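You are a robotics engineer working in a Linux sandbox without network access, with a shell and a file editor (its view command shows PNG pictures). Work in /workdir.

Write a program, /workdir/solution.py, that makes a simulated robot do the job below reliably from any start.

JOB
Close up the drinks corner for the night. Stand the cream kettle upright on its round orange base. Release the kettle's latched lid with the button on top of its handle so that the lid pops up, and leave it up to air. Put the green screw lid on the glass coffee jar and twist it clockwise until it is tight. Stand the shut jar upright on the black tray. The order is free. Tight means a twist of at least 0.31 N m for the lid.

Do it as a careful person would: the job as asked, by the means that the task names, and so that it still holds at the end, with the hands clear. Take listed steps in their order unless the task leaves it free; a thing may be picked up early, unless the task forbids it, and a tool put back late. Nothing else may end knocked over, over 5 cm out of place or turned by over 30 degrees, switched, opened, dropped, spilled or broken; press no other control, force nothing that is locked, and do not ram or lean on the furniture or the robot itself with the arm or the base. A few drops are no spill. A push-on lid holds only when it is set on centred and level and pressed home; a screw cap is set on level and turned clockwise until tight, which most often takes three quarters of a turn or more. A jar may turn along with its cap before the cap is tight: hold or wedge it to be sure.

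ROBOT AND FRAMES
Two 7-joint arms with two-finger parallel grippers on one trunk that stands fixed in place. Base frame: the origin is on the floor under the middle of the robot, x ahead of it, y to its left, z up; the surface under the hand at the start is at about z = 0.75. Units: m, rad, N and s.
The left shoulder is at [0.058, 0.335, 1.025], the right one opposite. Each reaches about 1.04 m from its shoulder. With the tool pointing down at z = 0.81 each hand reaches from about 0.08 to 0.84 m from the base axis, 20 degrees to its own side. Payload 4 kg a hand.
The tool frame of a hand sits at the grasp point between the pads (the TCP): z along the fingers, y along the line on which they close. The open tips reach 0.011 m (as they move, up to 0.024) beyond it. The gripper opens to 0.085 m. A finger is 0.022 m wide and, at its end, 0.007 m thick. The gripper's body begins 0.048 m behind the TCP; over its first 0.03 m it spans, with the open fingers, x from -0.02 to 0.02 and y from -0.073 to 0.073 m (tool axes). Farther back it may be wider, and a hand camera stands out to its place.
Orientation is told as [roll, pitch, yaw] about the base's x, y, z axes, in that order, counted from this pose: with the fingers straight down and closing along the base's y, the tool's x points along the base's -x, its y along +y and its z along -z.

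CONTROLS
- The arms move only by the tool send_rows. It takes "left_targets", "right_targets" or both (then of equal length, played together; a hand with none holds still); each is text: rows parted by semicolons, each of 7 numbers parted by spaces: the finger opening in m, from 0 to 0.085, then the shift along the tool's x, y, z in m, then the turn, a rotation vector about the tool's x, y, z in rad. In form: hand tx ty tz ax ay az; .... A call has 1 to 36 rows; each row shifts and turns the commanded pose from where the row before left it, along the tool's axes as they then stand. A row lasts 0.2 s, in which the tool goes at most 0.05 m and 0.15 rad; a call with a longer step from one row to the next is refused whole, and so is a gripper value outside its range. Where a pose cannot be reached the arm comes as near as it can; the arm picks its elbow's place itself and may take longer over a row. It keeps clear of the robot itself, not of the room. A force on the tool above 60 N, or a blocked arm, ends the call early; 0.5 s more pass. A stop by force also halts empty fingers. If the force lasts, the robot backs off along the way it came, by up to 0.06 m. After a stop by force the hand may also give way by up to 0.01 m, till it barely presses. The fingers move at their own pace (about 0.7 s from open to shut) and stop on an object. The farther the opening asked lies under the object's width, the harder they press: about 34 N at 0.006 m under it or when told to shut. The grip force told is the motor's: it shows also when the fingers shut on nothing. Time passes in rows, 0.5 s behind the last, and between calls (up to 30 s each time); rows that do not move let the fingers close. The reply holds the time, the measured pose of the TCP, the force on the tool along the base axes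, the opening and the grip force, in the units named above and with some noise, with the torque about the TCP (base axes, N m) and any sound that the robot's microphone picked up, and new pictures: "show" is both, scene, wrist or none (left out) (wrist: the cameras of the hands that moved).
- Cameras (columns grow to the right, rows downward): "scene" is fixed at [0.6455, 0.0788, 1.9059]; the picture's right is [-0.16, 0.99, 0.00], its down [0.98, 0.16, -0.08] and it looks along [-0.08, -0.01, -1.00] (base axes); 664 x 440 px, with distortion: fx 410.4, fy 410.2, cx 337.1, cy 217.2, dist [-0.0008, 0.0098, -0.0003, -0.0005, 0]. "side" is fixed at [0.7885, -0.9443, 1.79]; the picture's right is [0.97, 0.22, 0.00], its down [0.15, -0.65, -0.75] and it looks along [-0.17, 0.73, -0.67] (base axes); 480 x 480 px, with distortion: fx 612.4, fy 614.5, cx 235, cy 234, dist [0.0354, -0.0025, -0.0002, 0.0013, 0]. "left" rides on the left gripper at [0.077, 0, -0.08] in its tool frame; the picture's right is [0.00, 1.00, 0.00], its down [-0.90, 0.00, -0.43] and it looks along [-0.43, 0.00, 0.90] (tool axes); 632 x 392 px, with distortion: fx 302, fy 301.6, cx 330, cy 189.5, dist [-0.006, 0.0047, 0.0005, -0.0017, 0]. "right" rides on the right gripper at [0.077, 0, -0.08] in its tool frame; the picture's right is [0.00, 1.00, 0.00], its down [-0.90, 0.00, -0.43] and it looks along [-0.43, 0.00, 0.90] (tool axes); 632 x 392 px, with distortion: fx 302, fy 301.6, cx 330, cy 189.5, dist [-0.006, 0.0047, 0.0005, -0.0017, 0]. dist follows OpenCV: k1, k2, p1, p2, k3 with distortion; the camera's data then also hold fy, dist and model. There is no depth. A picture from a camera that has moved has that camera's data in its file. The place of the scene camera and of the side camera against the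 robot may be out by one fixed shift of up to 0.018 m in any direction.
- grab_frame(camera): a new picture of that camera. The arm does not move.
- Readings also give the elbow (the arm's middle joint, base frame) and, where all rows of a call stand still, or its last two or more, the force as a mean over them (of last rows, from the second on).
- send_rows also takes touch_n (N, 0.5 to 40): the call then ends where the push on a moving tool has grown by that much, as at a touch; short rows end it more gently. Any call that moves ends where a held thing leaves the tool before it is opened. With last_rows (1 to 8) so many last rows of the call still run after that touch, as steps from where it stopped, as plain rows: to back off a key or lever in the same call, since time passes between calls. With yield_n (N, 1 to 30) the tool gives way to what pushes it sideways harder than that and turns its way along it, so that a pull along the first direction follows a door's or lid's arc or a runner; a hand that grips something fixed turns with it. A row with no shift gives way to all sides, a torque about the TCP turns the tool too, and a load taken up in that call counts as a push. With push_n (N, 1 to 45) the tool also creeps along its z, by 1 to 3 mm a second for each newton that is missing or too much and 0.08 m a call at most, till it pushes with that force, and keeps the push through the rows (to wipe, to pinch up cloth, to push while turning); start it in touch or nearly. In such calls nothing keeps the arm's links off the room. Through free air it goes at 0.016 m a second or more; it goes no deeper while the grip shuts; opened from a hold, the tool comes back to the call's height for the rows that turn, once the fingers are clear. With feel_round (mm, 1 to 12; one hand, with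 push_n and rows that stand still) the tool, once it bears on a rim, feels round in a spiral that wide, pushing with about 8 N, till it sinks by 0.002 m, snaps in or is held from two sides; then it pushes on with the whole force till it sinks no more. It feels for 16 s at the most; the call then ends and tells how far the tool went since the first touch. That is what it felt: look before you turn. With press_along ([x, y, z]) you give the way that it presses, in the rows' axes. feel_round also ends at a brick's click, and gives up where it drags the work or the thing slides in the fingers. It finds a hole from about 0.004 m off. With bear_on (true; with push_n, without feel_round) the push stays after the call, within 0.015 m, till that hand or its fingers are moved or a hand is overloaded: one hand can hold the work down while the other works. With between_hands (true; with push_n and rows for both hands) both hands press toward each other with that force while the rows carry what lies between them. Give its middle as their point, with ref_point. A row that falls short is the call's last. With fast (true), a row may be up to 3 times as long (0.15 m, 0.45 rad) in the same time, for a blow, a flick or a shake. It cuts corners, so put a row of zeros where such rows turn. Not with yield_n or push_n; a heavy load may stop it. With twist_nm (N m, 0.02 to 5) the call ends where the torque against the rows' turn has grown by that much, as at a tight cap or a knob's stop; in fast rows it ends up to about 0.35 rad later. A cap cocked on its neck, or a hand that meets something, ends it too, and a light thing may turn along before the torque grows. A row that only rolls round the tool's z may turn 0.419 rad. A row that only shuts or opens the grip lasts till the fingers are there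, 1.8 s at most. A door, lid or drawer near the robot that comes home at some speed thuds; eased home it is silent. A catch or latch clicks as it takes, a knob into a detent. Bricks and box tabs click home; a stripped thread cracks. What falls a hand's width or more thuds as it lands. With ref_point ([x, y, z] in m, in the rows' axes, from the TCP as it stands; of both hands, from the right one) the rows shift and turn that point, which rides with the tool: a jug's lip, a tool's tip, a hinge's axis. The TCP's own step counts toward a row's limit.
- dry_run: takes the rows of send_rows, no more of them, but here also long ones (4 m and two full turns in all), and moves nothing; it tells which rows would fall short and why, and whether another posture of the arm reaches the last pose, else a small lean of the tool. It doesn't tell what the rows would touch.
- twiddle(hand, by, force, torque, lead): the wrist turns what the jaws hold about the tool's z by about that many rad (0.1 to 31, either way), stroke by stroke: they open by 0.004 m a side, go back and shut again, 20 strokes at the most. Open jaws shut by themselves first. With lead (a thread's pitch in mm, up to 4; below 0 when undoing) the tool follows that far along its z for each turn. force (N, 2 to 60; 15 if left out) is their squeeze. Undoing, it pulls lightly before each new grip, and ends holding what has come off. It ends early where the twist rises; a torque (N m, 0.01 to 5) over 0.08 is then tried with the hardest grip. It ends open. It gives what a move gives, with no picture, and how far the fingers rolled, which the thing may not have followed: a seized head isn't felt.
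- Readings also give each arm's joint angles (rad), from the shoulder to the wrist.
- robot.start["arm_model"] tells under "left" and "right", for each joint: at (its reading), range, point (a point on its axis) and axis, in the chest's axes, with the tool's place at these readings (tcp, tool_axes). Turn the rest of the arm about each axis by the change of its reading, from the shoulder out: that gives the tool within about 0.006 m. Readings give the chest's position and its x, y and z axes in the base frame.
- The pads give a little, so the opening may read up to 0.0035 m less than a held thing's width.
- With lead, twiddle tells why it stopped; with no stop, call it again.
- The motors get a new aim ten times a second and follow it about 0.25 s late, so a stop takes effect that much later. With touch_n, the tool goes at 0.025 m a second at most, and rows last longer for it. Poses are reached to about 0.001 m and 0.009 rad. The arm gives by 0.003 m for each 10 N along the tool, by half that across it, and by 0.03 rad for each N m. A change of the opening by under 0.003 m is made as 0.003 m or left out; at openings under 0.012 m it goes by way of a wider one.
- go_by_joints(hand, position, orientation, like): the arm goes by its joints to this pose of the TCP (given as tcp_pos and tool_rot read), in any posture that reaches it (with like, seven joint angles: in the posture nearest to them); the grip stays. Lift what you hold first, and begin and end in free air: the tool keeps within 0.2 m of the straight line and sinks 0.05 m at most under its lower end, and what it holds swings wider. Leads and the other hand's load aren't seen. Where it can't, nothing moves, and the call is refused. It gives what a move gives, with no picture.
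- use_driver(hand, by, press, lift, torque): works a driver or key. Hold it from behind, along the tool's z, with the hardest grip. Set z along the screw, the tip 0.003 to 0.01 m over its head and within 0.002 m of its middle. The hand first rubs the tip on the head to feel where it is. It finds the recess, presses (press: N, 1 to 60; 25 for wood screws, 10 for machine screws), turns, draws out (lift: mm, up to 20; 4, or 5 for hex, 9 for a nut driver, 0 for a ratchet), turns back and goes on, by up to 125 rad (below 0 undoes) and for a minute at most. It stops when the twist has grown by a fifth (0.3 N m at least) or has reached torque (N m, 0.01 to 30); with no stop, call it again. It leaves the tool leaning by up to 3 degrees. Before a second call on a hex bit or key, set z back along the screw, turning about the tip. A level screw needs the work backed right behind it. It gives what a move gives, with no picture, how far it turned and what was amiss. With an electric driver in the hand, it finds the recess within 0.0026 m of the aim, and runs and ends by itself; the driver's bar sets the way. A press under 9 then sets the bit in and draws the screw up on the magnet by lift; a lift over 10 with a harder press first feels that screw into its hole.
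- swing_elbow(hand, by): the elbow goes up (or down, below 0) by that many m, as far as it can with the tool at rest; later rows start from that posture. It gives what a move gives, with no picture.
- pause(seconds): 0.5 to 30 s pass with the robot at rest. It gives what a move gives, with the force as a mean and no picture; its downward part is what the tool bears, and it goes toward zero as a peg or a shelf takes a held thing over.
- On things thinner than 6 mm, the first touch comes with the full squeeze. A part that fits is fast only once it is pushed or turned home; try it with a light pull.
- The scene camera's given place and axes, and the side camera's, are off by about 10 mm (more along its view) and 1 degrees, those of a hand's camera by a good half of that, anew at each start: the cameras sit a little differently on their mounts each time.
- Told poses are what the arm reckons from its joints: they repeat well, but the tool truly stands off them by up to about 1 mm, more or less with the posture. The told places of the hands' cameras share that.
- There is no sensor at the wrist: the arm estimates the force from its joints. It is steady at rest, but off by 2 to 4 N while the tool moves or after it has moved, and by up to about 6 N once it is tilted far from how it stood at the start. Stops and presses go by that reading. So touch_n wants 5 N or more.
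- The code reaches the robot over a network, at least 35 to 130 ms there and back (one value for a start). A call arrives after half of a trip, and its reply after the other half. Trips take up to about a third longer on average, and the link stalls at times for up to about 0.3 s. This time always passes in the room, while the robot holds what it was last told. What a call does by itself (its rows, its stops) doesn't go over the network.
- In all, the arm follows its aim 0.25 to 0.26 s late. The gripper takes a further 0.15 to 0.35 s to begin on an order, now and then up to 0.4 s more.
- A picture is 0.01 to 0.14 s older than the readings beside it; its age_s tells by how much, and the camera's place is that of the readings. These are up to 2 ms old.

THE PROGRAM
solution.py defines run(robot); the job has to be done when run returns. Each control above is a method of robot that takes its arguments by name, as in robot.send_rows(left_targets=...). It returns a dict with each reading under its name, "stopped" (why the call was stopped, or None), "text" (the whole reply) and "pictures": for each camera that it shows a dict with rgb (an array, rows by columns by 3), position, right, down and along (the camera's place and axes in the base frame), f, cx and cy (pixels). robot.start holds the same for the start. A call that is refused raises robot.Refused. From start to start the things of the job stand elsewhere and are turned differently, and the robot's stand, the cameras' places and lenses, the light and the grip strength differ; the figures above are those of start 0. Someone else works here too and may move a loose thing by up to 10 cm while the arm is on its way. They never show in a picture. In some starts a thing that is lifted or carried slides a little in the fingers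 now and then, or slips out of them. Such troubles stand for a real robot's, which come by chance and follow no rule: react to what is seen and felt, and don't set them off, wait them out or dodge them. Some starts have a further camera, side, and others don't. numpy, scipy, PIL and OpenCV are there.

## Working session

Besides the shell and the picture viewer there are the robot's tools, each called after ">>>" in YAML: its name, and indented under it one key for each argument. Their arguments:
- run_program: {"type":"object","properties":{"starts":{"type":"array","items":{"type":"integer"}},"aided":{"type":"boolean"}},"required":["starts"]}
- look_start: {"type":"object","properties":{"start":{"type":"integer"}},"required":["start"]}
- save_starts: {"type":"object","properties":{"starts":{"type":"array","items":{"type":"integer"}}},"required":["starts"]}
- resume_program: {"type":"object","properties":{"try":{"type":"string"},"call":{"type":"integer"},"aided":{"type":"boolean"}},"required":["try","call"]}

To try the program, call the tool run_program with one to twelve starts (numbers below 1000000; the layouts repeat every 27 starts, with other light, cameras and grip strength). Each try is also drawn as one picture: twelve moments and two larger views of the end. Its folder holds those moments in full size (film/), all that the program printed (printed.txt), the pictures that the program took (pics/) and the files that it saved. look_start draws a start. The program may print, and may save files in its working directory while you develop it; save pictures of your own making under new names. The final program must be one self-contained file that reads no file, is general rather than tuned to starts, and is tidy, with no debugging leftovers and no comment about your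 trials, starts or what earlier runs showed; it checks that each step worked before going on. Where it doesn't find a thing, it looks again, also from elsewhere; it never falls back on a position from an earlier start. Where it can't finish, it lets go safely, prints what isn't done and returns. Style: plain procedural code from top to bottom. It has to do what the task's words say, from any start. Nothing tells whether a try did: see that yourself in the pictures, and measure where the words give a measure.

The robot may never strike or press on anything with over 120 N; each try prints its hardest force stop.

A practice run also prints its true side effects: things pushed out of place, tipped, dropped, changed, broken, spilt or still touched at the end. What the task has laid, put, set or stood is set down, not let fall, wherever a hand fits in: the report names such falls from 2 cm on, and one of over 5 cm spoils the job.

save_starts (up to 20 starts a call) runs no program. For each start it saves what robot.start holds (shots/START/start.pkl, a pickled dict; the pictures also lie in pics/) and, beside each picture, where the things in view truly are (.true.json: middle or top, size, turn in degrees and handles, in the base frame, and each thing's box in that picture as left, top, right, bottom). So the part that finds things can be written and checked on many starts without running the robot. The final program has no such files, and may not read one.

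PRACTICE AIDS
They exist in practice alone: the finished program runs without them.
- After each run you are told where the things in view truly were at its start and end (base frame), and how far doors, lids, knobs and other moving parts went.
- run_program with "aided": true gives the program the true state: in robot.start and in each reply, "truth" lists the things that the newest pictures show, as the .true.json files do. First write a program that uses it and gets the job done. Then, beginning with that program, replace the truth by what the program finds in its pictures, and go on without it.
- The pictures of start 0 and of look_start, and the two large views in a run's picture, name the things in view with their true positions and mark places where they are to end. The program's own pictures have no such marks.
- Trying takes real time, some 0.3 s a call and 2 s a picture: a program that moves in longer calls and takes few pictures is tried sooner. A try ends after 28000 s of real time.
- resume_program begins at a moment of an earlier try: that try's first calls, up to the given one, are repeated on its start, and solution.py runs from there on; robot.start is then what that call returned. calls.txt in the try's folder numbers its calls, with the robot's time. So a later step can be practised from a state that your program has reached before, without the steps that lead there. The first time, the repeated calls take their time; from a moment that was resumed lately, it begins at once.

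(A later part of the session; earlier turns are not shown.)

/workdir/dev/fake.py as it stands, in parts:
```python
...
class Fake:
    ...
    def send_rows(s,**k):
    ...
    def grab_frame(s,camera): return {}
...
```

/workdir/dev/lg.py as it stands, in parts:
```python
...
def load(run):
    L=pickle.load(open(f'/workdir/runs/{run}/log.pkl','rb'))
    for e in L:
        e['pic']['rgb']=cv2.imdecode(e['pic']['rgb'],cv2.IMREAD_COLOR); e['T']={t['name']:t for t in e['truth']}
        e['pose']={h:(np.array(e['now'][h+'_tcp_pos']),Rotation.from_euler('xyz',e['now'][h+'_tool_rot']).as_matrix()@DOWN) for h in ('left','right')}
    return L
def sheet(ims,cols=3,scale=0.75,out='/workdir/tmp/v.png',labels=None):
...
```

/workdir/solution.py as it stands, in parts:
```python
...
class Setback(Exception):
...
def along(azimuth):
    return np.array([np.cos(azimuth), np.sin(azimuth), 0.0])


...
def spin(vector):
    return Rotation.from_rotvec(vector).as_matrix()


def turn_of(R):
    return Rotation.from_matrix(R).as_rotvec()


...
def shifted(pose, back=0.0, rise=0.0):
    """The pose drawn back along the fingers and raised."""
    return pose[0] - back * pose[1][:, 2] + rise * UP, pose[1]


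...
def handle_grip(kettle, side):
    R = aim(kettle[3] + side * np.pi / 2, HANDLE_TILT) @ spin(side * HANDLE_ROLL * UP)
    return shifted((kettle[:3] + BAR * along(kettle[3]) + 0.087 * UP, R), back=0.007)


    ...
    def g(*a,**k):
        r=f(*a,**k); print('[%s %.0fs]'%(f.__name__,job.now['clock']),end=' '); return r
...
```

>>> run_program:
  starts: [4,5,8,11,14,20,24,26]
  aided: true

```text
start 4: the program ran to its end; ended at 338 s after 199 calls; force stops 0; side effects: none; picture: runs/023_start4/film.png
truly, at the start (base frame, m): electric kettle middle [0.639, 0.148, 0.824], turned 28.0 degrees; kettle base top [0.912, 0.405, 0.766], turned -90.0 degrees; kettle lid middle [0.624, 0.14, 0.896], turned to 0.0 degrees (shut 0.0, open 80.0); coffee jar middle [0.337, 0.051, 0.804], turned -63.0 degrees; tea tray top [0.502, -0.185, 0.755], turned -79.0 degrees; desk light switch rocker middle [0.18, 0.484, 1.143], turned to 7.0 degrees (shut -7.0, open 7.0); kettle lid button middle [0.688, 0.174, 0.898], slid to -0.0 (shut 0.0, open 0.003); lid middle [0.47, 0.2, 0.763], turned -90.0 degrees; leather tray middle [0.502, -0.185, 0.761], turned -79.0 degrees; mobile phone middle [0.663, 0.329, 0.755], turned -84.0 degrees; kettle switch middle [0.693, 0.177, 0.765], turned to -0.0 degrees (shut 0.0, open 14.0)
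truly, at the end (base frame, m): electric kettle middle [0.914, 0.389, 0.84], turned -85.0 degrees; kettle base top [0.912, 0.405, 0.766], turned -90.0 degrees; kettle lid middle [0.917, 0.356, 0.973], turned to 80.0 degrees (shut 0.0, open 80.0); coffee jar middle [0.502, -0.184, 0.809], turned -68.0 degrees; tea tray top [0.502, -0.185, 0.755], turned -79.0 degrees; kettle lid button middle [0.919, 0.333, 0.914], slid to -0.0 (shut 0.0, open 0.003); bottle cap middle [1.05, 0.423, 0.924], turned -52.0 degrees; earbud case lid middle [0.782, 0.396, 0.77], turned to -0.0 degrees (shut 0.0, open 100.0); lipstick middle [0.825, 0.403, 0.755], turned -74.0 degrees; kettle base middle [0.912, 0.405, 0.764], turned -90.0 degrees; kettle cord middle [0.844, 0.465, 0.753]; water bottle middle [1.05, 0.423, 0.839], turned -52.0 degrees; mobile phone middle [0.663, 0.329, 0.755], turned -84.0 degrees; kettle plug middle [1.034, 0.366, 0.761], turned -120.0 degrees; teaspoon middle [0.632, -0.678, 0.757], turned -2.0 degrees; lid middle [0.502, -0.184, 0.854], turned 70.0 degrees
truly, parts that move: kettle lid turns from 0 (shut) to 80 (open) degrees: 0 at the start, 0 to 80 on the way, 80 at the end; desk light switch rocker turns from -7 (shut) to 7 (open) degrees: 7 at the start, 7 to 7 on the way, 7 at the end; kettle lid button slides from 0 (shut) to 3 (open) mm: -0 at the start, -0 to 0.6 on the way, -0 at the end; kettle switch turns from 0 (shut) to 14 (open) degrees: -0 at the start, -0 to -0 on the way, 0 at the end; earbud case lid turns from 0 (shut) to 100 (open) degrees: -0 at the start, -0 to -0 on the way, -0 at the end; top desk drawer slides from 0 (shut) to 360 (open) mm: 0 at the start, 0 to 0 on the way, 0 at the end; middle desk drawer slides from 0 (shut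) to 360 (open) mm: 0 at the start, 0 to 0 on the way, 0 at the end
grip 34.9 162:0.47/-0.02 67:0.61/-0.02 162:0.54/-0.06 67:0.53/-0.05 162:0.43/0.02 99:0.01/-0.22 97:0.72/0.33 93:0.79/0.30 90:0.84/0.45 87:0.92/0.39 83:0.96/0.59 turned 268.0 1.0 0.849 lid screwed on with 0.53 N m
[turn_kettle 244s] MOVED kettle [ 0.624  0.14   0.75  -0.559] [ 0.624  0.137  0.75  -0.559] 249.8
side 1 0.0323 19.6 KETTLE SLID [-1  0 -7] 0 0.0328 KETTLE SLID [ -1   0 -11] 0 0.0328 off [1 1] height -0.1 [seat_kettle 308s]

start 5: the program ran to its end; ended at 381 s after 232 calls; force stops 0; side effects: none; picture: runs/023_start5/film.png
truly, at the start (base frame, m): electric kettle middle [0.632, 0.135, 0.824], turned 25.0 degrees; kettle base top [0.912, 0.405, 0.766], turned -90.0 degrees; kettle lid middle [0.617, 0.128, 0.896], turned to 0.0 degrees (shut 0.0, open 80.0); coffee jar middle [0.347, 0.163, 0.804], turned -169.0 degrees; tea tray top [0.444, -0.178, 0.755], turned -57.0 degrees; desk light switch rocker middle [0.18, 0.484, 1.143], turned to 7.0 degrees (shut -7.0, open 7.0); lid middle [0.47, 0.2, 0.763], turned -90.0 degrees; kettle lid button middle [0.683, 0.158, 0.898], slid to -0.0 (shut 0.0, open 0.003); leather tray middle [0.444, -0.178, 0.761], turned -57.0 degrees
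truly, at the end (base frame, m): electric kettle middle [0.897, 0.415, 0.84], turned 146.0 degrees; kettle base top [0.911, 0.406, 0.766], turned -90.0 degrees; kettle lid middle [0.87, 0.433, 0.973], turned to 80.0 degrees (shut 0.0, open 80.0); coffee jar middle [0.444, -0.177, 0.809], turned -169.0 degrees; tea tray top [0.444, -0.178, 0.755], turned -57.0 degrees; kettle lid button middle [0.851, 0.446, 0.914], slid to -0.0 (shut 0.0, open 0.003); bottle cap middle [1.05, 0.423, 0.924], turned -52.0 degrees; kettle switch middle [0.846, 0.449, 0.781], turned to 0.0 degrees (shut 0.0, open 14.0); earbud case lid middle [0.782, 0.396, 0.77], turned to -0.0 degrees (shut 0.0, open 100.0); lipstick middle [0.825, 0.403, 0.755], turned -74.0 degrees; earbud case middle [0.782, 0.396, 0.757], turned -66.0 degrees; kettle base middle [0.911, 0.406, 0.764], turned -90.0 degrees; kettle cord middle [0.844, 0.465, 0.753]; water bottle middle [1.05, 0.423, 0.839], turned -52.0 degrees; mobile phone middle [0.663, 0.329, 0.755], turned -84.0 degrees; kettle plug middle [1.034, 0.366, 0.761], turned -120.0 degrees
truly, parts that move: kettle lid turns from 0 (shut) to 80 (open) degrees: 0 at the start, 0 to 80 on the way, 80 at the end; desk light switch rocker turns from -7 (shut) to 7 (open) degrees: 7 at the start, 7 to 7 on the way, 7 at the end; kettle lid button slides from 0 (shut) to 3 (open) mm: -0 at the start, -0 to 3 on the way, -0 at the end; kettle switch turns from 0 (shut) to 14 (open) degrees: -0 at the start, -0 to -0 on the way, 0 at the end; earbud case lid turns from 0 (shut) to 100 (open) degrees: -0 at the start, -0 to -0 on the way, -0 at the end; top desk drawer slides from 0 (shut) to 360 (open) mm: 0 at the start, 0 to 0 on the way, 0 at the end
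REFUSED left [ 1.86  0.9   2.39  2.13 -0.72  1.61  0.91] [ 1.37  0.76  1.5   1.88 -0.37  1.52 -0.28]
REFUSED left [ 1.89  0.99  2.33  2.05 -0.73  1.65  0.27] [ 1.37  0.76  1.5   1.88 -0.37  1.52 -0.28]
grip 26.9 162:-0.03/0.08 67:-0.00/0.02 162:-0.03/-0.07 135:-0.09/0.15 132:-0.04/-0.02 128:-0.02/0.07 125:-0.03/0.11 121:-0.04/0.16 118:-0.03/0.10 114:-0.04/0.06 111:-0.05/0.05 108:-0.04/0.19 104:-0.04/0.03 101:-0.03/0.00 97:-0.05/0.06 94:-0.01/0.06 91:-0.01/0.15 87:0.16/-0.05 84:0.26/0.05 80:0.19/0.12 77:0.19/-0.08 73:0.03/0.09 70:0.13/0.22 66:0.13/0.16 63:0.06/0.04 162:0.11/0.05 104:-0.24/-0.17 102:0.37/0.39 99:0.41/0.35 95:0.47/0.51 92:0.53/0.48 89:0.65/0.61 turned 267.0 2.0 0.849 lid screwed on with 0.54 N m
[turn_kettle 276s] side -1 0.0324 16.4 KETTLE SLID [-1 -2 -4] 1 0.034 KETTLE SLID [  2  -1 -10] 2 0.0348 off [-2  1] height 1.5 [seat_kettle 346s]

start 8: the program ran to its end; ended at 302 s after 161 calls; force stops 0; side effects: kettle is still touched; picture: runs/023_start8/film.png
truly, at the start (base frame, m): electric kettle middle [0.646, 0.144, 0.824], turned -26.0 degrees; kettle base top [0.912, 0.405, 0.766], turned -90.0 degrees; kettle lid middle [0.631, 0.151, 0.896], turned to 0.0 degrees (shut 0.0, open 80.0); coffee jar middle [0.514, 0.292, 0.804], turned -108.0 degrees; tea tray top [0.477, -0.117, 0.755], turned -9.0 degrees; desk light switch rocker middle [0.18, 0.484, 1.143], turned to 7.0 degrees (shut -7.0, open 7.0); lid middle [0.47, 0.2, 0.763], turned -90.0 degrees; leather tray middle [0.477, -0.117, 0.761], turned -9.0 degrees; kettle lid button middle [0.696, 0.119, 0.898], slid to -0.0 (shut 0.0, open 0.003)
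truly, at the end (base frame, m): electric kettle middle [0.606, 0.17, 0.84], turned -77.0 degrees; kettle base top [0.912, 0.405, 0.766], turned -90.0 degrees; kettle lid middle [0.609, 0.186, 0.913], turned to 0.0 degrees (shut 0.0, open 80.0); coffee jar middle [0.477, -0.118, 0.809], turned -81.0 degrees; tea tray top [0.477, -0.117, 0.755], turned -9.0 degrees; kettle lid button middle [0.626, 0.116, 0.913], slid to -0.0 (shut 0.0, open 0.003); kettle switch middle [0.615, 0.11, 0.781], turned to 0.0 degrees (shut 0.0, open 14.0); stoneware cup middle [0.819, 0.025, 0.785], turned 44.0 degrees; lid middle [0.477, -0.118, 0.853], turned 10.0 degrees; mobile phone middle [0.663, 0.329, 0.755], turned -84.0 degrees; stoneware cup middle [0.818, -0.063, 0.785], turned 111.0 degrees; leather tray middle [0.477, -0.117, 0.761], turned -9.0 degrees; stoneware cup middle [0.927, 0.029, 0.785], turned -90.0 degrees; stoneware cup middle [0.918, -0.063, 0.785], turned -23.0 degrees; earbud case lid middle [0.782, 0.396, 0.77], turned to -0.0 degrees (shut 0.0, open 100.0); earbud case middle [0.782, 0.396, 0.757], turned -66.0 degrees
truly, parts that move: kettle lid turns from 0 (shut) to 80 (open) degrees: 0 at the start, 0 to 0 on the way, 0 at the end; desk light switch rocker turns from -7 (shut) to 7 (open) degrees: 7 at the start, 7 to 7 on the way, 7 at the end; kettle lid button slides from 0 (shut) to 3 (open) mm: -0 at the start, -0 to -0 on the way, -0 at the end; earbud case lid turns from 0 (shut) to 100 (open) degrees: -0 at the start, -0 to -0 on the way, -0 at the end; kettle switch turns from 0 (shut) to 14 (open) degrees: -0 at the start, -0 to -0 on the way, 0 at the end; top desk drawer slides from 0 (shut) to 360 (open) mm: 0 at the start, 0 to 0 on the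 way, 0 at the end; middle desk drawer slides from 0 (shut) to 360 (open) mm: 0 at the start, 0 to 0 on the way, 0 at the end
grip 25.9 102:0.06/0.09 7:0.17/0.19 102:0.18/0.03 7:0.20/0.16 102:0.10/0.12 38:-0.21/-0.16 36:0.34/0.35 32:0.41/0.46 29:0.46/0.48 26:0.52/0.68 23:0.53/0.61 19:0.55/0.60 16:0.84/1.09 turned 275.0 4.0 0.849 lid screwed on with 0.74 N m
[turn_kettle 264s] side 1 0.0324 16.1 SETBACK the left arm did not get where it was sent ['kettle_to_base', 'carry', 'by_joints']

start 11: the program ran to its end; ended at 329 s after 186 calls; force stops 0; side effects: none; picture: runs/023_start11/film.png
truly, at the start (base frame, m): electric kettle middle [0.581, 0.15, 0.824], turned 179.0 degrees; kettle base top [0.862, 0.455, 0.766], turned -90.0 degrees; kettle lid middle [0.598, 0.15, 0.896], turned to 0.0 degrees (shut 0.0, open 80.0); coffee jar middle [0.288, 0.083, 0.804], turned 12.0 degrees; tea tray top [0.497, -0.187, 0.755], turned -178.0 degrees; kettle lid button middle [0.526, 0.152, 0.898], slid to -0.0 (shut 0.0, open 0.003); lid middle [0.42, 0.25, 0.763], turned -90.0 degrees; kettle switch middle [0.52, 0.152, 0.765], turned to -0.0 degrees (shut 0.0, open 14.0); desk light switch rocker middle [0.13, 0.535, 1.143], turned to 7.0 degrees (shut -7.0, open 7.0); leather tray middle [0.497, -0.187, 0.761], turned -178.0 degrees; mobile phone middle [0.613, 0.379, 0.755], turned -84.0 degrees
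truly, at the end (base frame, m): electric kettle middle [0.846, 0.461, 0.84], turned 159.0 degrees; kettle base top [0.862, 0.455, 0.766], turned -90.0 degrees; kettle lid middle [0.816, 0.473, 0.973], turned to 80.0 degrees (shut 0.0, open 80.0); coffee jar middle [0.494, -0.186, 0.809], turned 7.0 degrees; tea tray top [0.497, -0.187, 0.755], turned -178.0 degrees; kettle lid button middle [0.794, 0.481, 0.914], slid to -0.0 (shut 0.0, open 0.003); bottle cap middle [1.0, 0.473, 0.924], turned -52.0 degrees; kettle switch middle [0.788, 0.483, 0.781], turned to 0.0 degrees (shut 0.0, open 14.0); earbud case lid middle [0.732, 0.446, 0.77], turned to -0.0 degrees (shut 0.0, open 100.0); lipstick middle [0.774, 0.453, 0.755], turned -74.0 degrees; earbud case middle [0.732, 0.446, 0.757], turned -66.0 degrees; kettle base middle [0.862, 0.455, 0.764], turned -90.0 degrees; kettle cord middle [0.794, 0.515, 0.753]; water bottle middle [1.0, 0.473, 0.839], turned -52.0 degrees; teaspoon middle [0.582, -0.628, 0.757], turned -2.0 degrees; mobile phone middle [0.613, 0.379, 0.755], turned -84.0 degrees
truly, parts that move: kettle lid turns from 0 (shut) to 80 (open) degrees: 0 at the start, 0 to 80 on the way, 80 at the end; kettle lid button slides from 0 (shut) to 3 (open) mm: -0 at the start, -0 to 0.6 on the way, -0 at the end; kettle switch turns from 0 (shut) to 14 (open) degrees: -0 at the start, -0 to -0 on the way, 0 at the end; desk light switch rocker turns from -7 (shut) to 7 (open) degrees: 7 at the start, 7 to 7 on the way, 7 at the end; earbud case lid turns from 0 (shut) to 100 (open) degrees: -0 at the start, -0 to -0 on the way, -0 at the end; top desk drawer slides from 0 (shut) to 360 (open) mm: 0 at the start, 0 to 0 on the way, 0 at the end; middle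 desk drawer slides from 0 (shut) to 360 (open) mm: 0 at the start, 0 to 0 on the way, 0 at the end
calib 20 the left arm finds no free way
REFUSED left [ 1.85  0.8   1.72  2.07 -0.82  1.33 -2.65] [ 1.39  0.59  1.33  2.01 -0.6   1.16 -2.01]
LID SLID [-2  0  0] 0 LID SLID [-3  1  0] 0 grip 28.3 162:0.35/-0.05 67:0.39/-0.02 162:0.34/-0.06 67:0.25/-0.04 162:0.27/0.02 78:0.13/-0.35 76:0.73/0.27 73:0.80/0.42 turned 278.0 3.0 0.849 lid screwed on with 0.53 N m
MOVED jar [ 0.497 -0.187  0.755  0.   ] [ 0.494 -0.186  0.755  0.122] 206.2
[turn_kettle 235s] MOVED kettle [0.598 0.15  0.75  2.775] [0.599 0.154 0.75  2.793] 244.9
side -1 0.0325 16.8 off [0 0] KETTLE SLID [ 2  0 -6] 2 0.0344 height -0.9 [seat_kettle 292s]

start 14: the program ran to its end; ended at 278 s after 166 calls; force stops 0; side effects: kettle is still touched; picture: runs/023_start14/film.png
truly, at the start (base frame, m): electric kettle middle [0.69, 0.173, 0.824], turned -90.0 degrees; kettle base top [0.912, 0.455, 0.766], turned -90.0 degrees; kettle lid middle [0.69, 0.19, 0.896], turned to 0.0 degrees (shut 0.0, open 80.0); coffee jar middle [0.553, 0.273, 0.804], turned -157.0 degrees; tea tray top [0.611, -0.116, 0.755], turned 94.0 degrees; desk light switch rocker middle [0.18, 0.534, 1.143], turned to 7.0 degrees (shut -7.0, open 7.0); kettle lid button middle [0.69, 0.117, 0.898], slid to -0.0 (shut 0.0, open 0.003); leather tray middle [0.611, -0.116, 0.761], turned 94.0 degrees; lid middle [0.47, 0.25, 0.763], turned -90.0 degrees
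truly, at the end (base frame, m): electric kettle middle [0.692, 0.17, 0.824], turned -92.0 degrees; kettle base top [0.912, 0.455, 0.766], turned -90.0 degrees; kettle lid middle [0.692, 0.187, 0.896], turned to 0.0 degrees (shut 0.0, open 80.0); coffee jar middle [0.611, -0.117, 0.809], turned -137.0 degrees; tea tray top [0.611, -0.116, 0.755], turned 94.0 degrees; kettle lid button middle [0.69, 0.114, 0.898], slid to -0.0 (shut 0.0, open 0.003); kettle switch middle [0.69, 0.108, 0.765], turned to 0.0 degrees (shut 0.0, open 14.0); stoneware cup middle [0.819, 0.075, 0.785], turned 44.0 degrees; stoneware cup middle [0.818, -0.013, 0.785], turned 111.0 degrees; lid middle [0.611, -0.117, 0.854], turned 51.0 degrees; leather tray middle [0.611, -0.116, 0.761], turned 94.0 degrees; stoneware cup middle [0.927, 0.079, 0.785], turned -90.0 degrees; stoneware cup middle [0.918, -0.013, 0.785], turned -23.0 degrees; mobile phone middle [0.663, 0.379, 0.755], turned -84.0 degrees; earbud case lid middle [0.782, 0.446, 0.77], turned to -0.0 degrees (shut 0.0, open 100.0); teaspoon middle [0.632, -0.628, 0.757], turned -2.0 degrees
truly, parts that move: kettle lid turns from 0 (shut) to 80 (open) degrees: 0 at the start, 0 to 0 on the way, 0 at the end; desk light switch rocker turns from -7 (shut) to 7 (open) degrees: 7 at the start, 7 to 7 on the way, 7 at the end; kettle lid button slides from 0 (shut) to 3 (open) mm: -0 at the start, -0 to -0 on the way, -0 at the end; kettle switch turns from 0 (shut) to 14 (open) degrees: -0 at the start, -0 to -0 on the way, 0 at the end; earbud case lid turns from 0 (shut) to 100 (open) degrees: -0 at the start, -0 to -0 on the way, -0 at the end
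grip 40.4 87:0.31/0.03 -7:0.38/0.10 87:0.36/-0.16 79:0.31/-0.07 76:0.39/0.03 72:0.39/0.21 69:0.42/0.21 66:0.42/0.04 62:0.40/-0.10 59:0.40/-0.14 55:0.41/-0.09 52:0.41/0.05 48:0.41/0.20 45:0.40/0.23 41:0.42/0.09 38:0.40/0.11 34:0.41/0.05 31:0.40/0.06 28:0.41/0.21 24:0.41/0.26 21:0.41/0.20 17:0.58/0.14 14:0.67/0.17 11:0.67/0.10 7:0.67/0.24 4:0.55/0.06 0:0.53/0.01 -2:0.62/0.14 -5:0.54/0.15 -9:0.43/0.21 87:0.37/-0.12 79:0.38/0.24 76:0.45/0.08 72:0.44/0.07 69:0.44/0.00 65:0.43/0.01 62:0.43/0.10 59:0.42/0.12 55:0.47/0.07 52:0.43/-0.03 48:0.45/0.11 45:0.41/0.06 41:0.42/0.21 38:0.40/0.14 35:0.36/0.12 31:0.35/0.29 28:0.44/0.30 25:0.51/0.32 21:0.61/0.36 18:0.67/0.40 15:0.79/0.31 11:0.90/0.50 turned 267.0 0.0 0.849 lid screwed on with 0.53 N m
SETBACK the handle does not sit well between the fingers ['kettle_to_base', 'take_kettle', 'take_kettle', 'check_handle']

start 20: the program crashed; ended at 22 s after 7 calls; force stops 0; side effects: none; picture: runs/023_start20/film.png
truly, at the start (base frame, m): electric kettle middle [0.865, 0.197, 0.824], turned -177.0 degrees; kettle base top [0.912, 0.405, 0.766], turned -90.0 degrees; kettle lid middle [0.881, 0.198, 0.896], turned to 0.0 degrees (shut 0.0, open 80.0); coffee jar middle [0.336, 0.034, 0.804], turned -44.0 degrees; tea tray top [0.454, -0.204, 0.755], turned 24.0 degrees; desk light switch rocker middle [0.18, 0.484, 1.143], turned to 7.0 degrees (shut -7.0, open 7.0); leather tray middle [0.454, -0.204, 0.761], turned 24.0 degrees
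truly, at the end (base frame, m): electric kettle middle [0.865, 0.197, 0.824], turned -177.0 degrees; kettle base top [0.912, 0.405, 0.766], turned -90.0 degrees; kettle lid middle [0.881, 0.198, 0.896], turned to 0.0 degrees (shut 0.0, open 80.0); coffee jar middle [0.336, 0.034, 0.804], turned -44.0 degrees; tea tray top [0.454, -0.204, 0.755], turned 24.0 degrees; kettle lid button middle [0.809, 0.194, 0.898], slid to -0.0 (shut 0.0, open 0.003); mobile phone middle [0.663, 0.329, 0.755], turned -84.0 degrees; kettle switch middle [0.803, 0.194, 0.765], turned to -0.0 degrees (shut 0.0, open 14.0); earbud case lid middle [0.782, 0.396, 0.77], turned to -0.0 degrees (shut 0.0, open 100.0); teaspoon middle [0.632, -0.678, 0.757], turned -2.0 degrees; earbud case middle [0.782, 0.396, 0.757], turned -66.0 degrees; cleaning cloth middle [0.745, -0.511, 0.755], its own corners [[0.597, -0.462, 0.751], [0.733, -0.645, 0.751], [0.876, -0.57, 0.754], [0.744, -0.392, 0.773]], 66% lying open; tea bag middle [0.597, -0.76, 0.76]; lipstick middle [0.825, 0.403, 0.755], turned -74.0 degrees; bottle cap middle [1.05, 0.423, 0.924], turned -52.0 degrees; tea bag middle [0.66, -0.758, 0.76]
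truly, parts that move: kettle lid turns from 0 (shut) to 80 (open) degrees: 0 at the start, 0 to 0 on the way, 0 at the end; desk light switch rocker turns from -7 (shut) to 7 (open) degrees: 7 at the start, 7 to 7 on the way, 7 at the end; kettle lid button slides from 0 (shut) to 3 (open) mm: -0 at the start, -0 to -0 on the way, -0 at the end; kettle switch turns from 0 (shut) to 14 (open) degrees: -0 at the start, -0 to -0 on the way, -0 at the end; earbud case lid turns from 0 (shut) to 100 (open) degrees: -0 at the start, -0 to -0 on the way, -0 at the end
Traceback (most recent call last):
  File "solution.py", line 909, in run
    try: _run(robot)
         ~~~~^^^^^^^
  File "solution.py", line 832, in run
    calibrate()
    ~~~~~~~~~^^
  File "solution.py", line 862, in calibrate
    try: approach('left',[view_pose(lid[:3]+LID_HEIGHT*UP,np.radians(hd),tilt,d,ang)]); snap('calib')
                                    ~~~^^^^
TypeError: 'NoneType' object is not subscriptable

start 24: the program ran to its end; ended at 363 s after 211 calls; force stops 0; side effects: none; picture: runs/023_start24/film.png
truly, at the start (base frame, m): electric kettle middle [0.651, 0.139, 0.824], turned -86.0 degrees; kettle base top [0.975, 0.221, 0.766], turned 32.0 degrees; kettle lid middle [0.65, 0.156, 0.896], turned to 0.0 degrees (shut 0.0, open 80.0); coffee jar middle [0.434, 0.097, 0.804], turned -141.0 degrees; tea tray top [0.483, -0.165, 0.755], turned -71.0 degrees; desk light switch rocker middle [0.18, 0.484, 1.143], turned to 7.0 degrees (shut -7.0, open 7.0); lid middle [0.47, 0.2, 0.763], turned -90.0 degrees; kettle lid button middle [0.656, 0.084, 0.898], slid to -0.0 (shut 0.0, open 0.003); leather tray middle [0.483, -0.165, 0.761], turned -71.0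 degrees
truly, at the end (base frame, m): electric kettle middle [0.932, 0.243, 0.84], turned 120.0 degrees; kettle base top [0.941, 0.226, 0.766], turned 33.0 degrees; kettle lid middle [0.916, 0.271, 0.973], turned to 80.0 degrees (shut 0.0, open 80.0); coffee jar middle [0.483, -0.165, 0.809], turned -141.0 degrees; tea tray top [0.483, -0.165, 0.755], turned -71.0 degrees; kettle lid button middle [0.904, 0.291, 0.914], slid to -0.0 (shut 0.0, open 0.003); kettle switch middle [0.901, 0.296, 0.781], turned to 0.0 degrees (shut 0.0, open 14.0); kettle cord middle [0.897, 0.243, 0.758]; kettle base middle [0.941, 0.226, 0.764], turned 33.0 degrees; bottle cap middle [1.05, 0.423, 0.924], turned -52.0 degrees; earbud case lid middle [0.782, 0.396, 0.77], turned to -0.0 degrees (shut 0.0, open 100.0); earbud case middle [0.782, 0.396, 0.757], turned -66.0 degrees; lipstick middle [0.825, 0.403, 0.755], turned -74.0 degrees; stoneware cup middle [0.819, 0.025, 0.785], turned 44.0 degrees; mobile phone middle [0.663, 0.329, 0.755], turned -84.0 degrees; stoneware cup middle [0.927, 0.029, 0.785], turned -90.0 degrees
truly, parts that move: kettle lid turns from 0 (shut) to 80 (open) degrees: 0 at the start, 0 to 80 on the way, 80 at the end; desk light switch rocker turns from -7 (shut) to 7 (open) degrees: 7 at the start, 7 to 7 on the way, 7 at the end; kettle lid button slides from 0 (shut) to 3 (open) mm: -0 at the start, -0 to 0.4 on the way, -0 at the end; earbud case lid turns from 0 (shut) to 100 (open) degrees: -0 at the start, -0 to -0 on the way, -0 at the end; kettle switch turns from 0 (shut) to 14 (open) degrees: -0 at the start, -0 to -0 on the way, 0 at the end; top desk drawer slides from 0 (shut) to 360 (open) mm: 0 at the start, 0 to 0 on the way, 0 at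 the end; middle desk drawer slides from 0 (shut) to 360 (open) mm: 0 at the start, 0 to 0 on the way, 0 at the end
grip 41.9 147:0.74/0.11 52:0.65/0.12 147:0.62/-0.09 52:0.54/-0.18 147:0.48/-0.09 77:0.21/-0.32 74:0.94/0.18 71:0.96/0.21 68:1.02/0.30 turned 268.0 2.0 0.849 lid screwed on with 0.54 N m
[turn_kettle 245s] [pull_base 274s] side -1 0.0324 20.2 off [1 2] height -1.3 [seat_kettle 334s]

start 26: the program ran to its end; ended at 81 s after 32 calls; force stops 0; side effects: none; picture: runs/023_start26/film.png
truly, at the start (base frame, m): electric kettle middle [0.652, 0.145, 0.824], turned 85.0 degrees; kettle base top [0.918, 0.216, 0.766], turned 50.0 degrees; kettle lid middle [0.651, 0.129, 0.896], turned to 0.0 degrees (shut 0.0, open 80.0); coffee jar middle [0.336, -0.01, 0.804], turned -163.0 degrees; tea tray top [0.471, -0.23, 0.755], turned 91.0 degrees; kettle lid button middle [0.657, 0.201, 0.898], slid to -0.0 (shut 0.0, open 0.003); desk light switch rocker middle [0.18, 0.484, 1.143], turned to 7.0 degrees (shut -7.0, open 7.0); lid middle [0.47, 0.2, 0.763], turned -90.0 degrees; leather tray middle [0.471, -0.23, 0.761], turned 91.0 degrees; kettle switch middle [0.658, 0.207, 0.765], turned to -0.0 degrees (shut 0.0, open 14.0); mobile phone middle [0.663, 0.329, 0.755], turned -84.0 degrees
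truly, at the end (base frame, m): electric kettle middle [0.652, 0.145, 0.824], turned 85.0 degrees; kettle base top [0.918, 0.216, 0.766], turned 50.0 degrees; kettle lid middle [0.651, 0.129, 0.896], turned to 0.0 degrees (shut 0.0, open 80.0); coffee jar middle [0.336, -0.01, 0.804], turned -163.0 degrees; tea tray top [0.471, -0.23, 0.755], turned 91.0 degrees; kettle lid button middle [0.657, 0.201, 0.898], slid to -0.0 (shut 0.0, open 0.003); stoneware cup middle [0.819, 0.025, 0.785], turned 44.0 degrees; kettle switch middle [0.658, 0.207, 0.765], turned to -0.0 degrees (shut 0.0, open 14.0); stoneware cup middle [0.818, -0.063, 0.785], turned 111.0 degrees; lid middle [0.47, 0.2, 0.763], turned -90.0 degrees; stoneware cup middle [0.927, 0.029, 0.785], turned -90.0 degrees; stoneware cup middle [0.918, -0.063, 0.785], turned -23.0 degrees; mobile phone middle [0.663, 0.329, 0.755], turned -84.0 degrees; leather tray middle [0.471, -0.23, 0.761], turned 91.0 degrees; kettle cord middle [0.906, 0.241, 0.772]
truly, parts that move: kettle lid turns from 0 (shut) to 80 (open) degrees: 0 at the start, 0 to 0 on the way, 0 at the end; kettle lid button slides from 0 (shut) to 3 (open) mm: -0 at the start, -0 to -0 on the way, -0 at the end; desk light switch rocker turns from -7 (shut) to 7 (open) degrees: 7 at the start, 7 to 7 on the way, 7 at the end; kettle switch turns from 0 (shut) to 14 (open) degrees: -0 at the start, -0 to -0 on the way, -0 at the end; earbud case lid turns from 0 (shut) to 100 (open) degrees: -0 at the start, -0 to -0 on the way, -0 at the end
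REFUSED right [ 1.63  0.94 -0.16  1.82 -2.09 -1.58  0.28] [ 1.03  0.67  0.09  1.76 -1.33 -1.02  0.4 ]
SETBACK the right arm can't go that way ['close_jar', 'take_jar', 'travel', 'by_joints']
```

```bash
cd /workdir && python - <<'E'
import sys; sys.path.insert(0,'/workdir/dev')
from lg import *
np.set_printoptions(precision=3,suppress=True,linewidth=200)
ims=[];lab=[]
for r,k in (('023_start8',(-7,-6,-3,-2)),('023_start14',(-4,-3,-2)),('023_start20',(0,1))):
    L=load(r)
    for i in k:
        e=L[i]; n=e['now']; ims.append(e['pic']['rgb']); lab.append(r[4:]+' '+e['tag'])
        if '20' not in r: print(r,e['tag'],n['clock'],np.array(n['left_tcp_pos']),np.array(n['left_joint angles']),n['left_wrist_force'],n['left_grip_width'],n['left_grasp_force'],n['stopped'])
    print(L[-1]['now']['text'][:300] if '8' in r else '')
sheet(ims,3,0.75,labels=lab)
E
tail -n 8 runs/023_start8/calls.txt
```

```text
023_start8 kettle taken 289.0 [0.691 0.077 0.839] [ 0.969  1.223  0.335  1.136  1.     1.14  -1.604] [-1.5, 0.7, 0.3] 0.0324 16.1 None
023_start8 kettle in hand 292.4 [0.692 0.078 0.884] [ 0.965  1.145  0.333  1.15   0.995  1.164 -1.524] [-0.9, 0.9, -13.4] 0.0331 16.7 None
023_start8 kettle in hand 298.4 [0.648 0.054 0.885] [ 1.461  1.192  1.052  1.806  1.356  0.197 -2.04 ] [-1.6, 0.4, -12.1] 0.0336 17.2 None
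023_start8 fail 301.4 [0.612 0.117 0.853] [ 1.574  1.449  1.381  1.948 -1.482  0.257  0.635] [-0.5, -1.5, -14.0] 0.0336 18.0 None
clock: 301.4
left_tcp_pos: [0.6117, 0.1174, 0.8526]
left_tool_rot: [-0.885, 0.759, 2.452]
left_wrist_force: [-0.5, -1.5, -14.0]
left_moment: [-1.49, -0.18, 0.03]
left_grip_width: 0.0336
left_grasp_force: 18.0
left_joint angles: [1.574, 1.449, 1.381, 1.948, -1.482, 0.257, 0.635]
left_elbow: [0.0691, 
023_start14 locate kettle 253.9 [0.64  0.197 1.069] [ 0.244  0.489  0.002  1.175  0.038  1.204 -0.141] [0.0, 0.8, -0.9] 0.0748 0.0 None
023_start14 confirm kettle 266.8 [0.619 0.095 0.866] [ 0.846  0.88   0.188  2.155 -0.714 -1.002  0.59 ] [0.2, 0.5, -0.7] 0.0851 0.1 None
023_start14 fail 277.6 [0.682 0.092 0.839] [ 0.747  0.972  0.201  1.979 -0.627 -0.925  0.571] [-0.7, 1.9, 0.4] 0.0317 3.4 None


154 294.2 s grab_frame
155 295.9 s go_by_joints
156 296.1 s grab_frame
157 298.4 s go_by_joints
158 298.5 s grab_frame
159 301.4 s go_by_joints
160 301.5 s grab_frame
161 301.7 s grab_frame
```

View /workdir/tmp/v.png

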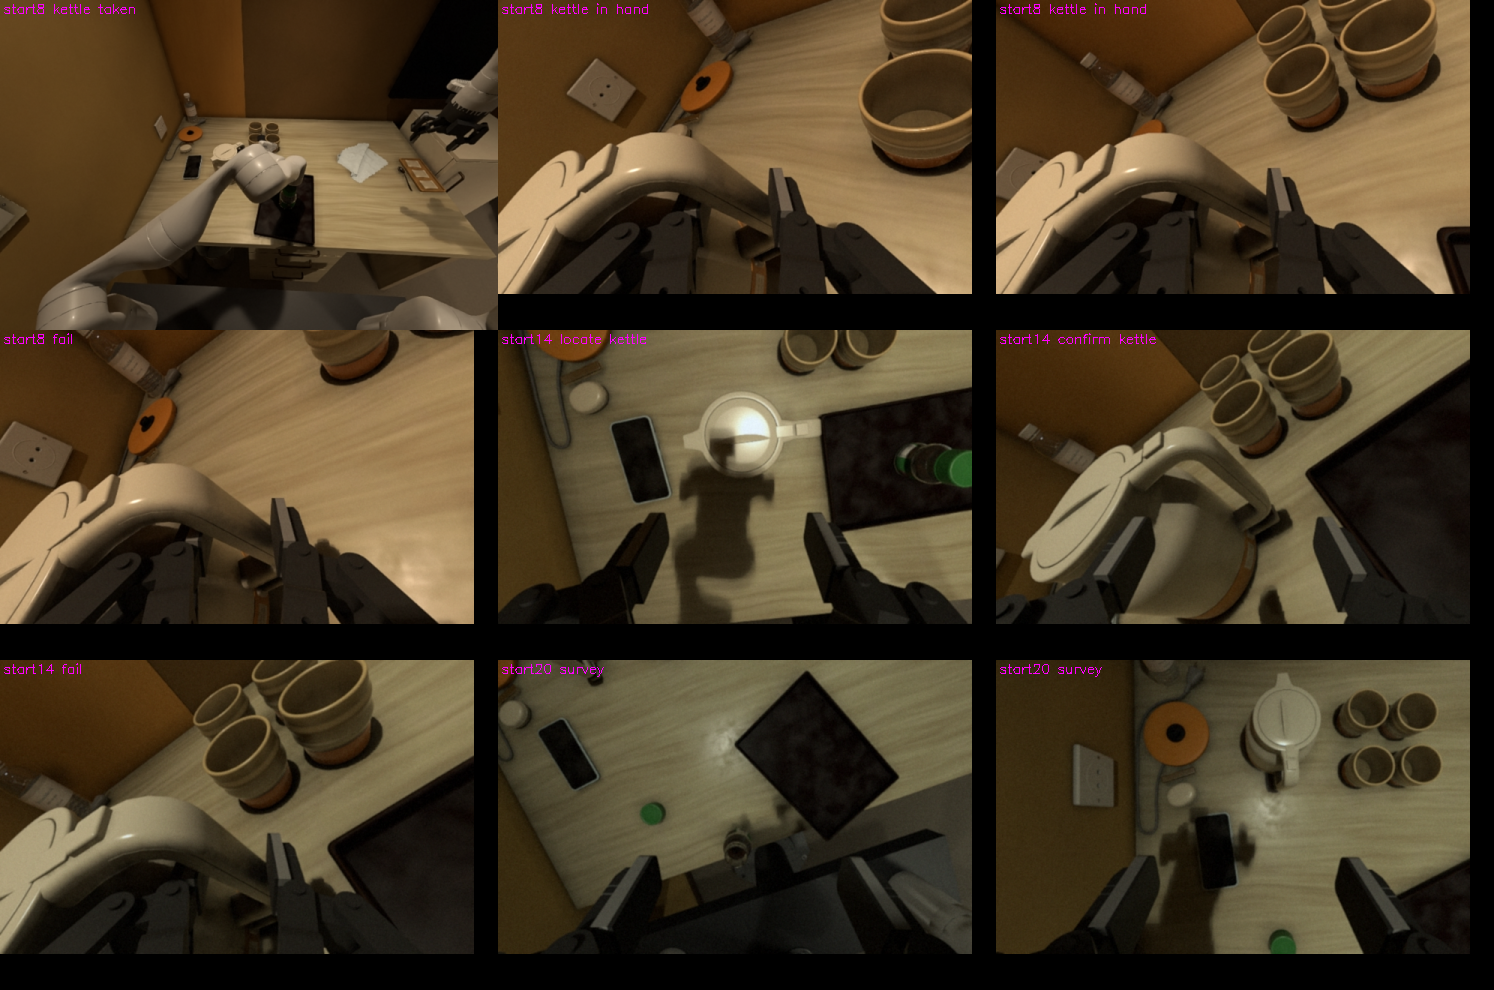

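```bash
cd /workdir && python - <<'E'
import sys,glob; sys.path.insert(0,'/workdir/dev'); sys.path.insert(0,'/workdir')
from lg import *
import solution as Z
np.set_printoptions(precision=1,suppress=True,linewidth=200)
for r in ('022_start2','022_start3','023_start4','023_start5','023_start8','023_start11','023_start14','023_start24'):
    L=load(r); k=[e for e in L if e['cam']=='left' and 0.02<e['now']['left_grip_width']<0.04][0]
    t=k['T']['electric kettle']; yaw=np.radians(t['yaw']); c=np.array(t['centre'])-0.017*Z.along(yaw); c[2]=0.75; p,R=k['pose']['left']; Q=Z.spin(yaw*Z.UP).T
    side=np.sign((Q@R[:,2])[1]); g=Z.handle_grip(np.r_[c,yaw],side)
    lw=[e['now']['left_grip_width'] for e in L if e['tag']=='lid in hand']; jw=[e['now']['right_grip_width'] for e in L if e['tag']=='lid in hand']
    print(r,side,t['size'],'dp',Q@(p-g[0])*1000,'dR',np.degrees(Q@Z.turn_of(R@g[1].T)),k['now']['left_grip_width'],k['now']['left_grasp_force'],'lid',lw[0],'jar',jw[0],'open',L[0]['now']['left_grip_width'])
E
grep -A12 "^15[0-9]" runs/023_start14/calls.txt | tail -n 14
```

```text
022_start2 -1.0 [0.172, 0.124, 0.147] dp [0.1 0.2 0.2] dR [-0.  -0.9 -0.2] 0.0323 17.7 lid 0.0525 jar 0.0643 open 0.0851
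022_start3 1.0 [0.172, 0.124, 0.147] dp [-0.1 -2.  -0.1] dR [-0.1 -0.8 -0.6] 0.0328 19.4 lid 0.0528 jar 0.0643 open 0.0853
023_start4 1.0 [0.172, 0.124, 0.147] dp [-0.3 -0.2  0.3] dR [ 0.1 -1.   0.1] 0.0323 19.6 lid 0.0525 jar 0.0643 open 0.0851
023_start5 -1.0 [0.172, 0.124, 0.147] dp [0.3 0.6 0.1] dR [ 0.1 -0.8 -0.1] 0.0324 16.4 lid 0.0524 jar 0.0628 open 0.0852
023_start8 1.0 [0.172, 0.124, 0.147] dp [-0.2 -0.7 -0.2] dR [-0.1 -0.9  0.2] 0.0324 16.1 lid 0.0524 jar 0.0628 open 0.0851
023_start11 -1.0 [0.172, 0.124, 0.147] dp [ 0.1 -0.3 -0.1] dR [-0.1 -1.  -0.3] 0.0325 16.8 lid 0.0524 jar 0.0629 open 0.0851
023_start14 1.0 [0.172, 0.124, 0.147] dp [-0.3 -0.4 -1. ] dR [-0.2 -2.1  2.1] 0.0317 3.4 lid 0.0524 jar 0.0627 open 0.0851
023_start24 -1.0 [0.172, 0.124, 0.147] dp [-0.4  1.   0.1] dR [-0.  -0.9 -0.2] 0.0324 20.2 lid 0.0524 jar 0.0644 open 0.0852
153 254.0 s grab_frame
154 256.3 s send_rows
155 260.1 s go_by_joints
156 264.5 s go_by_joints
157 265.7 s go_by_joints
158 266.8 s go_by_joints
159 266.9 s grab_frame
160 269.4 s send_rows
161 270.6 s send_rows
162 273.0 s send_rows
163 276.5 s send_rows
164 277.6 s send_rows
165 277.7 s grab_frame
166 277.8 s grab_frame
```

```bash
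cd /workdir && python - <<'E'
import sys,glob; sys.path.insert(0,'/workdir/dev'); sys.path.insert(0,'/workdir')
from lg import *
import solution as Z
np.set_printoptions(precision=1,suppress=True,linewidth=200)
for r in ('022_start2','022_start3','023_start4','023_start5','023_start8','023_start11','023_start14','023_start24'):
    L=load(r); i=[i for i,e in enumerate(L) if e['cam']=='left' and 0.02<e['now']['left_grip_width']<0.04][0]; k=L[i-1]
    t=k['T']['electric kettle']; yaw=np.radians(t['yaw']); c=np.array(t['centre'])-0.017*Z.along(yaw); c[2]=0.75; p,R=k['pose']['left']; Q=Z.spin(yaw*Z.UP).T
    side=np.sign((Q@R[:,2])[1]); g=Z.shifted(Z.handle_grip(np.r_[c,yaw],side),0.07)
    print(r,k['tag'],'dp',Q@(p-g[0])*1000,'dR',np.degrees(Q@Z.turn_of(R@g[1].T)),end=' | ')
    for e in L[i:]:
        if e['tag'] in('kettle in hand','kettle over') and e['cam']=='left':
            p,R=e['pose']['left']; hd=np.arctan2(R[1,2],R[0,2]); g=Z.handle_grip(np.r_[0,0,Z.CARRY,hd-side*np.pi/2],side); Q=Z.spin((hd-side*np.pi/2)*Z.UP).T
            print('%.1f/%.1f/%.0f'%(*np.degrees(Q@Z.turn_of(R@g[1].T))[:2],(p[2]-g[0][2])*1000),end=' ')
    print()
E
```

```text
022_start2 confirm kettle dp [ 0.4 -0.4 -0.1] dR [ 0.  -0.3 -0.1] | 0.1/-0.2/-0 
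022_start3 confirm kettle dp [-0.1  0.  -0. ] dR [-0.  0.  0.] | -0.2/-0.1/-0 
023_start4 confirm kettle dp [ 0.4 -0.7  0.4] dR [ 0.1 -0.1  0.1] | 0.1/-1.0/-44 0.1/-0.1/0 0.0/0.0/-1 -0.4/-0.2/0 -0.4/-0.0/1 -0.3/0.3/1 -0.2/-0.1/1 -0.3/-0.1/1 -0.3/-0.1/1 -0.3/-0.1/1 -0.3/-0.0/2 -0.2/0.0/1 -0.3/-0.1/1 -0.3/-0.0/1 -0.3/0.0/7 -0.3/0.0/10 -0.3/0.1/11 -0.2/0.2/-16 
023_start5 confirm kettle dp [-0.1  0.  -0.8] dR [-0.1 -0.1 -0. ] | 0.1/-0.8/-44 -0.1/-0.2/-2 -0.1/-0.1/-0 0.1/0.1/2 0.1/0.3/4 0.6/0.0/4 0.3/-0.1/4 0.5/-0.2/5 0.2/-0.0/4 0.2/-0.2/4 -0.2/-0.2/5 0.1/-0.2/5 -0.0/-0.2/4 -0.0/-0.2/4 -0.1/-0.2/5 -0.0/-0.2/4 0.0/-0.1/4 0.0/-0.1/9 0.1/-0.2/10 0.1/-0.2/9 0.0/0.7/-16 
023_start8 confirm kettle dp [ 0.  -0.3  0.1] dR [ 0.1  0.1 -0. ] | -0.1/-0.9/-44 -0.2/-0.0/1 -0.4/-0.0/2 -0.2/0.2/2 -0.2/0.2/1 
023_start11 confirm kettle dp [ 0.3 -0.1  0.1] dR [-0.1 -0.  -0. ] | -0.1/-1.0/-44 0.1/-0.2/1 -0.2/-0.0/1 -0.1/-0.2/0 -0.1/-0.1/-0 -0.2/-0.3/1 -0.2/-0.2/1 -0.1/-0.1/2 -0.1/-0.2/1 0.1/-0.2/0 0.2/-0.1/2 0.3/-0.1/1 -0.3/1.0/-24 
023_start14 confirm kettle dp [-0.3  0.4 -0.1] dR [-0.2 -0.1 -0.1] | 
023_start24 confirm kettle dp [-0.2 -0.4  0.1] dR [-0.2 -0.1 -0.1] | -0.0/-0.9/-44 0.1/-0.2/-0 0.0/-0.3/-0 -0.1/-0.5/0 -0.4/-0.3/-1 0.0/-0.1/-1 -0.3/-0.3/-1 0.1/-0.2/0 0.2/-0.2/-0 0.2/-0.2/1 0.2/-0.2/0 0.2/-0.2/0 0.2/-0.2/0 0.1/-0.3/1 0.1/-0.2/0 -0.0/0.0/-28 
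```

```bash
cd /workdir && python - <<'E'
import sys; sys.path.insert(0,'/workdir/dev')
from lg import *
print([(e['tag'],e['now']['clock']) for e in load('023_start24') if e['tag']=='lid tight'])
E
awk '$2>150 && $2<182' runs/023_start24/calls.txt | tr '\n' ';'; cat > solution.py <<'E'
import numpy as np
def run(robot):
    for i in range(22):
        r=robot.send_rows(left_targets="0 0 0 0 0 0 0.031; 0 0 0 0 0 0 0.031")
        h=[l for l in r['text'].split('\n') if 'heard' in l]
        print('%.2f/%.2f'%(-r['right_moment'][2],r['left_moment'][2]),*h,end=' ')
    t={x['name']:x for x in robot.grab_frame(camera='right')['truth']}; print(t['lid'],t['coffee jar'].get('yaw'))
E
```

```text
[('lid tight', 158.5)]
63 150.3 s send_rows;64 155.6 s send_rows;65 156.5 s send_rows;66 157.5 s send_rows;67 158.5 s send_rows;68 158.5 s grab_frame;69 160.7 s send_rows;70 162.5 s send_rows;71 163.2 s send_rows;72 165.6 s go_by_joints;73 167.9 s go_by_joints;74 168.0 s grab_frame;75 170.7 s go_by_joints;76 172.5 s send_rows;77 172.6 s grab_frame;78 173.5 s go_by_joints;79 173.6 s grab_frame;80 174.8 s go_by_joints;81 174.9 s grab_frame;82 176.0 s go_by_joints;83 176.1 s grab_frame;84 177.4 s go_by_joints;85 177.5 s grab_frame;86 178.6 s go_by_joints;87 178.6 s grab_frame;88 179.9 s go_by_joints;89 179.9 s grab_frame;90 181.1 s go_by_joints;91 181.2 s grab_frame;
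```

>>> resume_program:
  try: "runs/023_start24"
  call: 67
  aided: true

```text
start 24: the program ran to its end; ended at 180 s after 23 calls; force stops 0; side effects: coffee jar is still touched; coffee jar/cap is still touched; picture: runs/024_start24/film.png
truly, at the start (base frame, m): electric kettle middle [0.651, 0.139, 0.824], turned -86.0 degrees; kettle base top [0.975, 0.221, 0.766], turned 32.0 degrees; kettle lid middle [0.65, 0.156, 0.896], turned to 0.0 degrees (shut 0.0, open 80.0); coffee jar middle [0.434, 0.097, 0.804], turned -141.0 degrees; tea tray top [0.483, -0.165, 0.755], turned -71.0 degrees; desk light switch rocker middle [0.18, 0.484, 1.143], turned to 7.0 degrees (shut -7.0, open 7.0); lid middle [0.47, 0.2, 0.763], turned -90.0 degrees; kettle lid button middle [0.656, 0.084, 0.898], slid to -0.0 (shut 0.0, open 0.003); leather tray middle [0.483, -0.165, 0.761], turned -71.0 degrees
truly, at the end (base frame, m): electric kettle middle [0.651, 0.139, 0.824], turned -86.0 degrees; kettle base top [0.975, 0.221, 0.766], turned 32.0 degrees; kettle lid middle [0.65, 0.156, 0.896], turned to 0.0 degrees (shut 0.0, open 80.0); coffee jar middle [0.433, 0.098, 0.804], turned 146.0 degrees; tea tray top [0.483, -0.165, 0.755], turned -71.0 degrees; lid middle [0.433, 0.098, 0.849], turned -16.0 degrees; kettle lid button middle [0.656, 0.084, 0.898], slid to -0.0 (shut 0.0, open 0.003); kettle switch middle [0.656, 0.078, 0.765], turned to -0.0 degrees (shut 0.0, open 14.0); leather tray middle [0.483, -0.165, 0.761], turned -71.0 degrees; top desk drawer middle [0.509, -0.17, 0.613], slid to 0.0 (shut 0.0, open 0.36); mobile phone middle [0.663, 0.329, 0.755], turned -84.0 degrees; stoneware cup middle [0.819, 0.025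, 0.785], turned 44.0 degrees; stoneware cup middle [0.818, -0.063, 0.785], turned 111.0 degrees
truly, parts that move: kettle lid turns from 0 (shut) to 80 (open) degrees: 0 at the start, 0 to 0 on the way, 0 at the end; desk light switch rocker turns from -7 (shut) to 7 (open) degrees: 7 at the start, 7 to 7 on the way, 7 at the end; kettle lid button slides from 0 (shut) to 3 (open) mm: -0 at the start, -0 to -0 on the way, -0 at the end; earbud case lid turns from 0 (shut) to 100 (open) degrees: -0 at the start, -0 to -0 on the way, -0 at the end; kettle switch turns from 0 (shut) to 14 (open) degrees: -0 at the start, -0 to -0 on the way, -0 at the end; top desk drawer slides from 0 (shut) to 360 (open) mm: 0 at the start, 0 to 0 on the way, 0 at the end; middle desk drawer slides from 0 (shut) to 360 (open) mm: 0 at the start, 0 to 0 on the way, 0 at the end
1.02/0.40 1.52/0.88 1.16/0.66 0.94/0.43 1.25/0.77 1.85/1.13 1.86/1.10 2.14/1.25 2.06/1.19 1.90/0.92 1.48/0.77 1.51/0.91 1.00/0.33 0.98/0.35 1.51/0.86 2.21/1.47 2.02/1.47 1.87/1.32 1.65/1.20 1.40/0.89 1.02/0.77 0.77/0.40 {'name': 'lid', 'centre': [0.433, 0.098, 0.849], 'size': [0.053, 0.053, 0.026], 'yaw': -16.0, 'tilt': 1, 'foot_top_z': [0.835, 0.862]} 146.0
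```

```bash
cd /workdir && python - <<'E'
import sys; sys.path.insert(0,'/workdir/dev')
from lg import *
for r in ('023_start4','023_start5','023_start8','023_start11','023_start14','023_start24'):
    L=load(r); print(r,[(e['tag'],(e['T']['lid']['yaw']-e['T']['coffee jar']['yaw'])%360,e['T']['lid']['yaw']) for e in L if e['tag'] in('lid set','lid tight') and 'lid' in e['T']])
L=load('023_start4'); sel=[e for e in L if e['cam']=='right'][:5]+[e for e in L if e['tag'] in ('lid in hand','confirm jar','confirm lid')][:4]
sheet([e['pic']['rgb'] for e in sel],3,0.75,labels=[e['tag'] for e in sel])
E
```

```text
023_start4 [('lid set', 45.0, -18.0), ('lid tight', 138.0, 74.0)]
023_start5 [('lid set', 181.0, 12.0), ('lid tight', 276.0, 105.0)]
023_start8 [('lid set', 1.0, -108.0), ('lid tight', 90.0, -23.0)]
023_start11 [('lid set', 330.0, -18.0), ('lid tight', 55.0, 64.0)]
023_start14 [('lid set', 94.0, -63.0), ('lid tight', 187.0, 30.0)]
023_start24 [('lid set', 108.0, -33.0), ('lid tight', 202.0, 59.0)]
```

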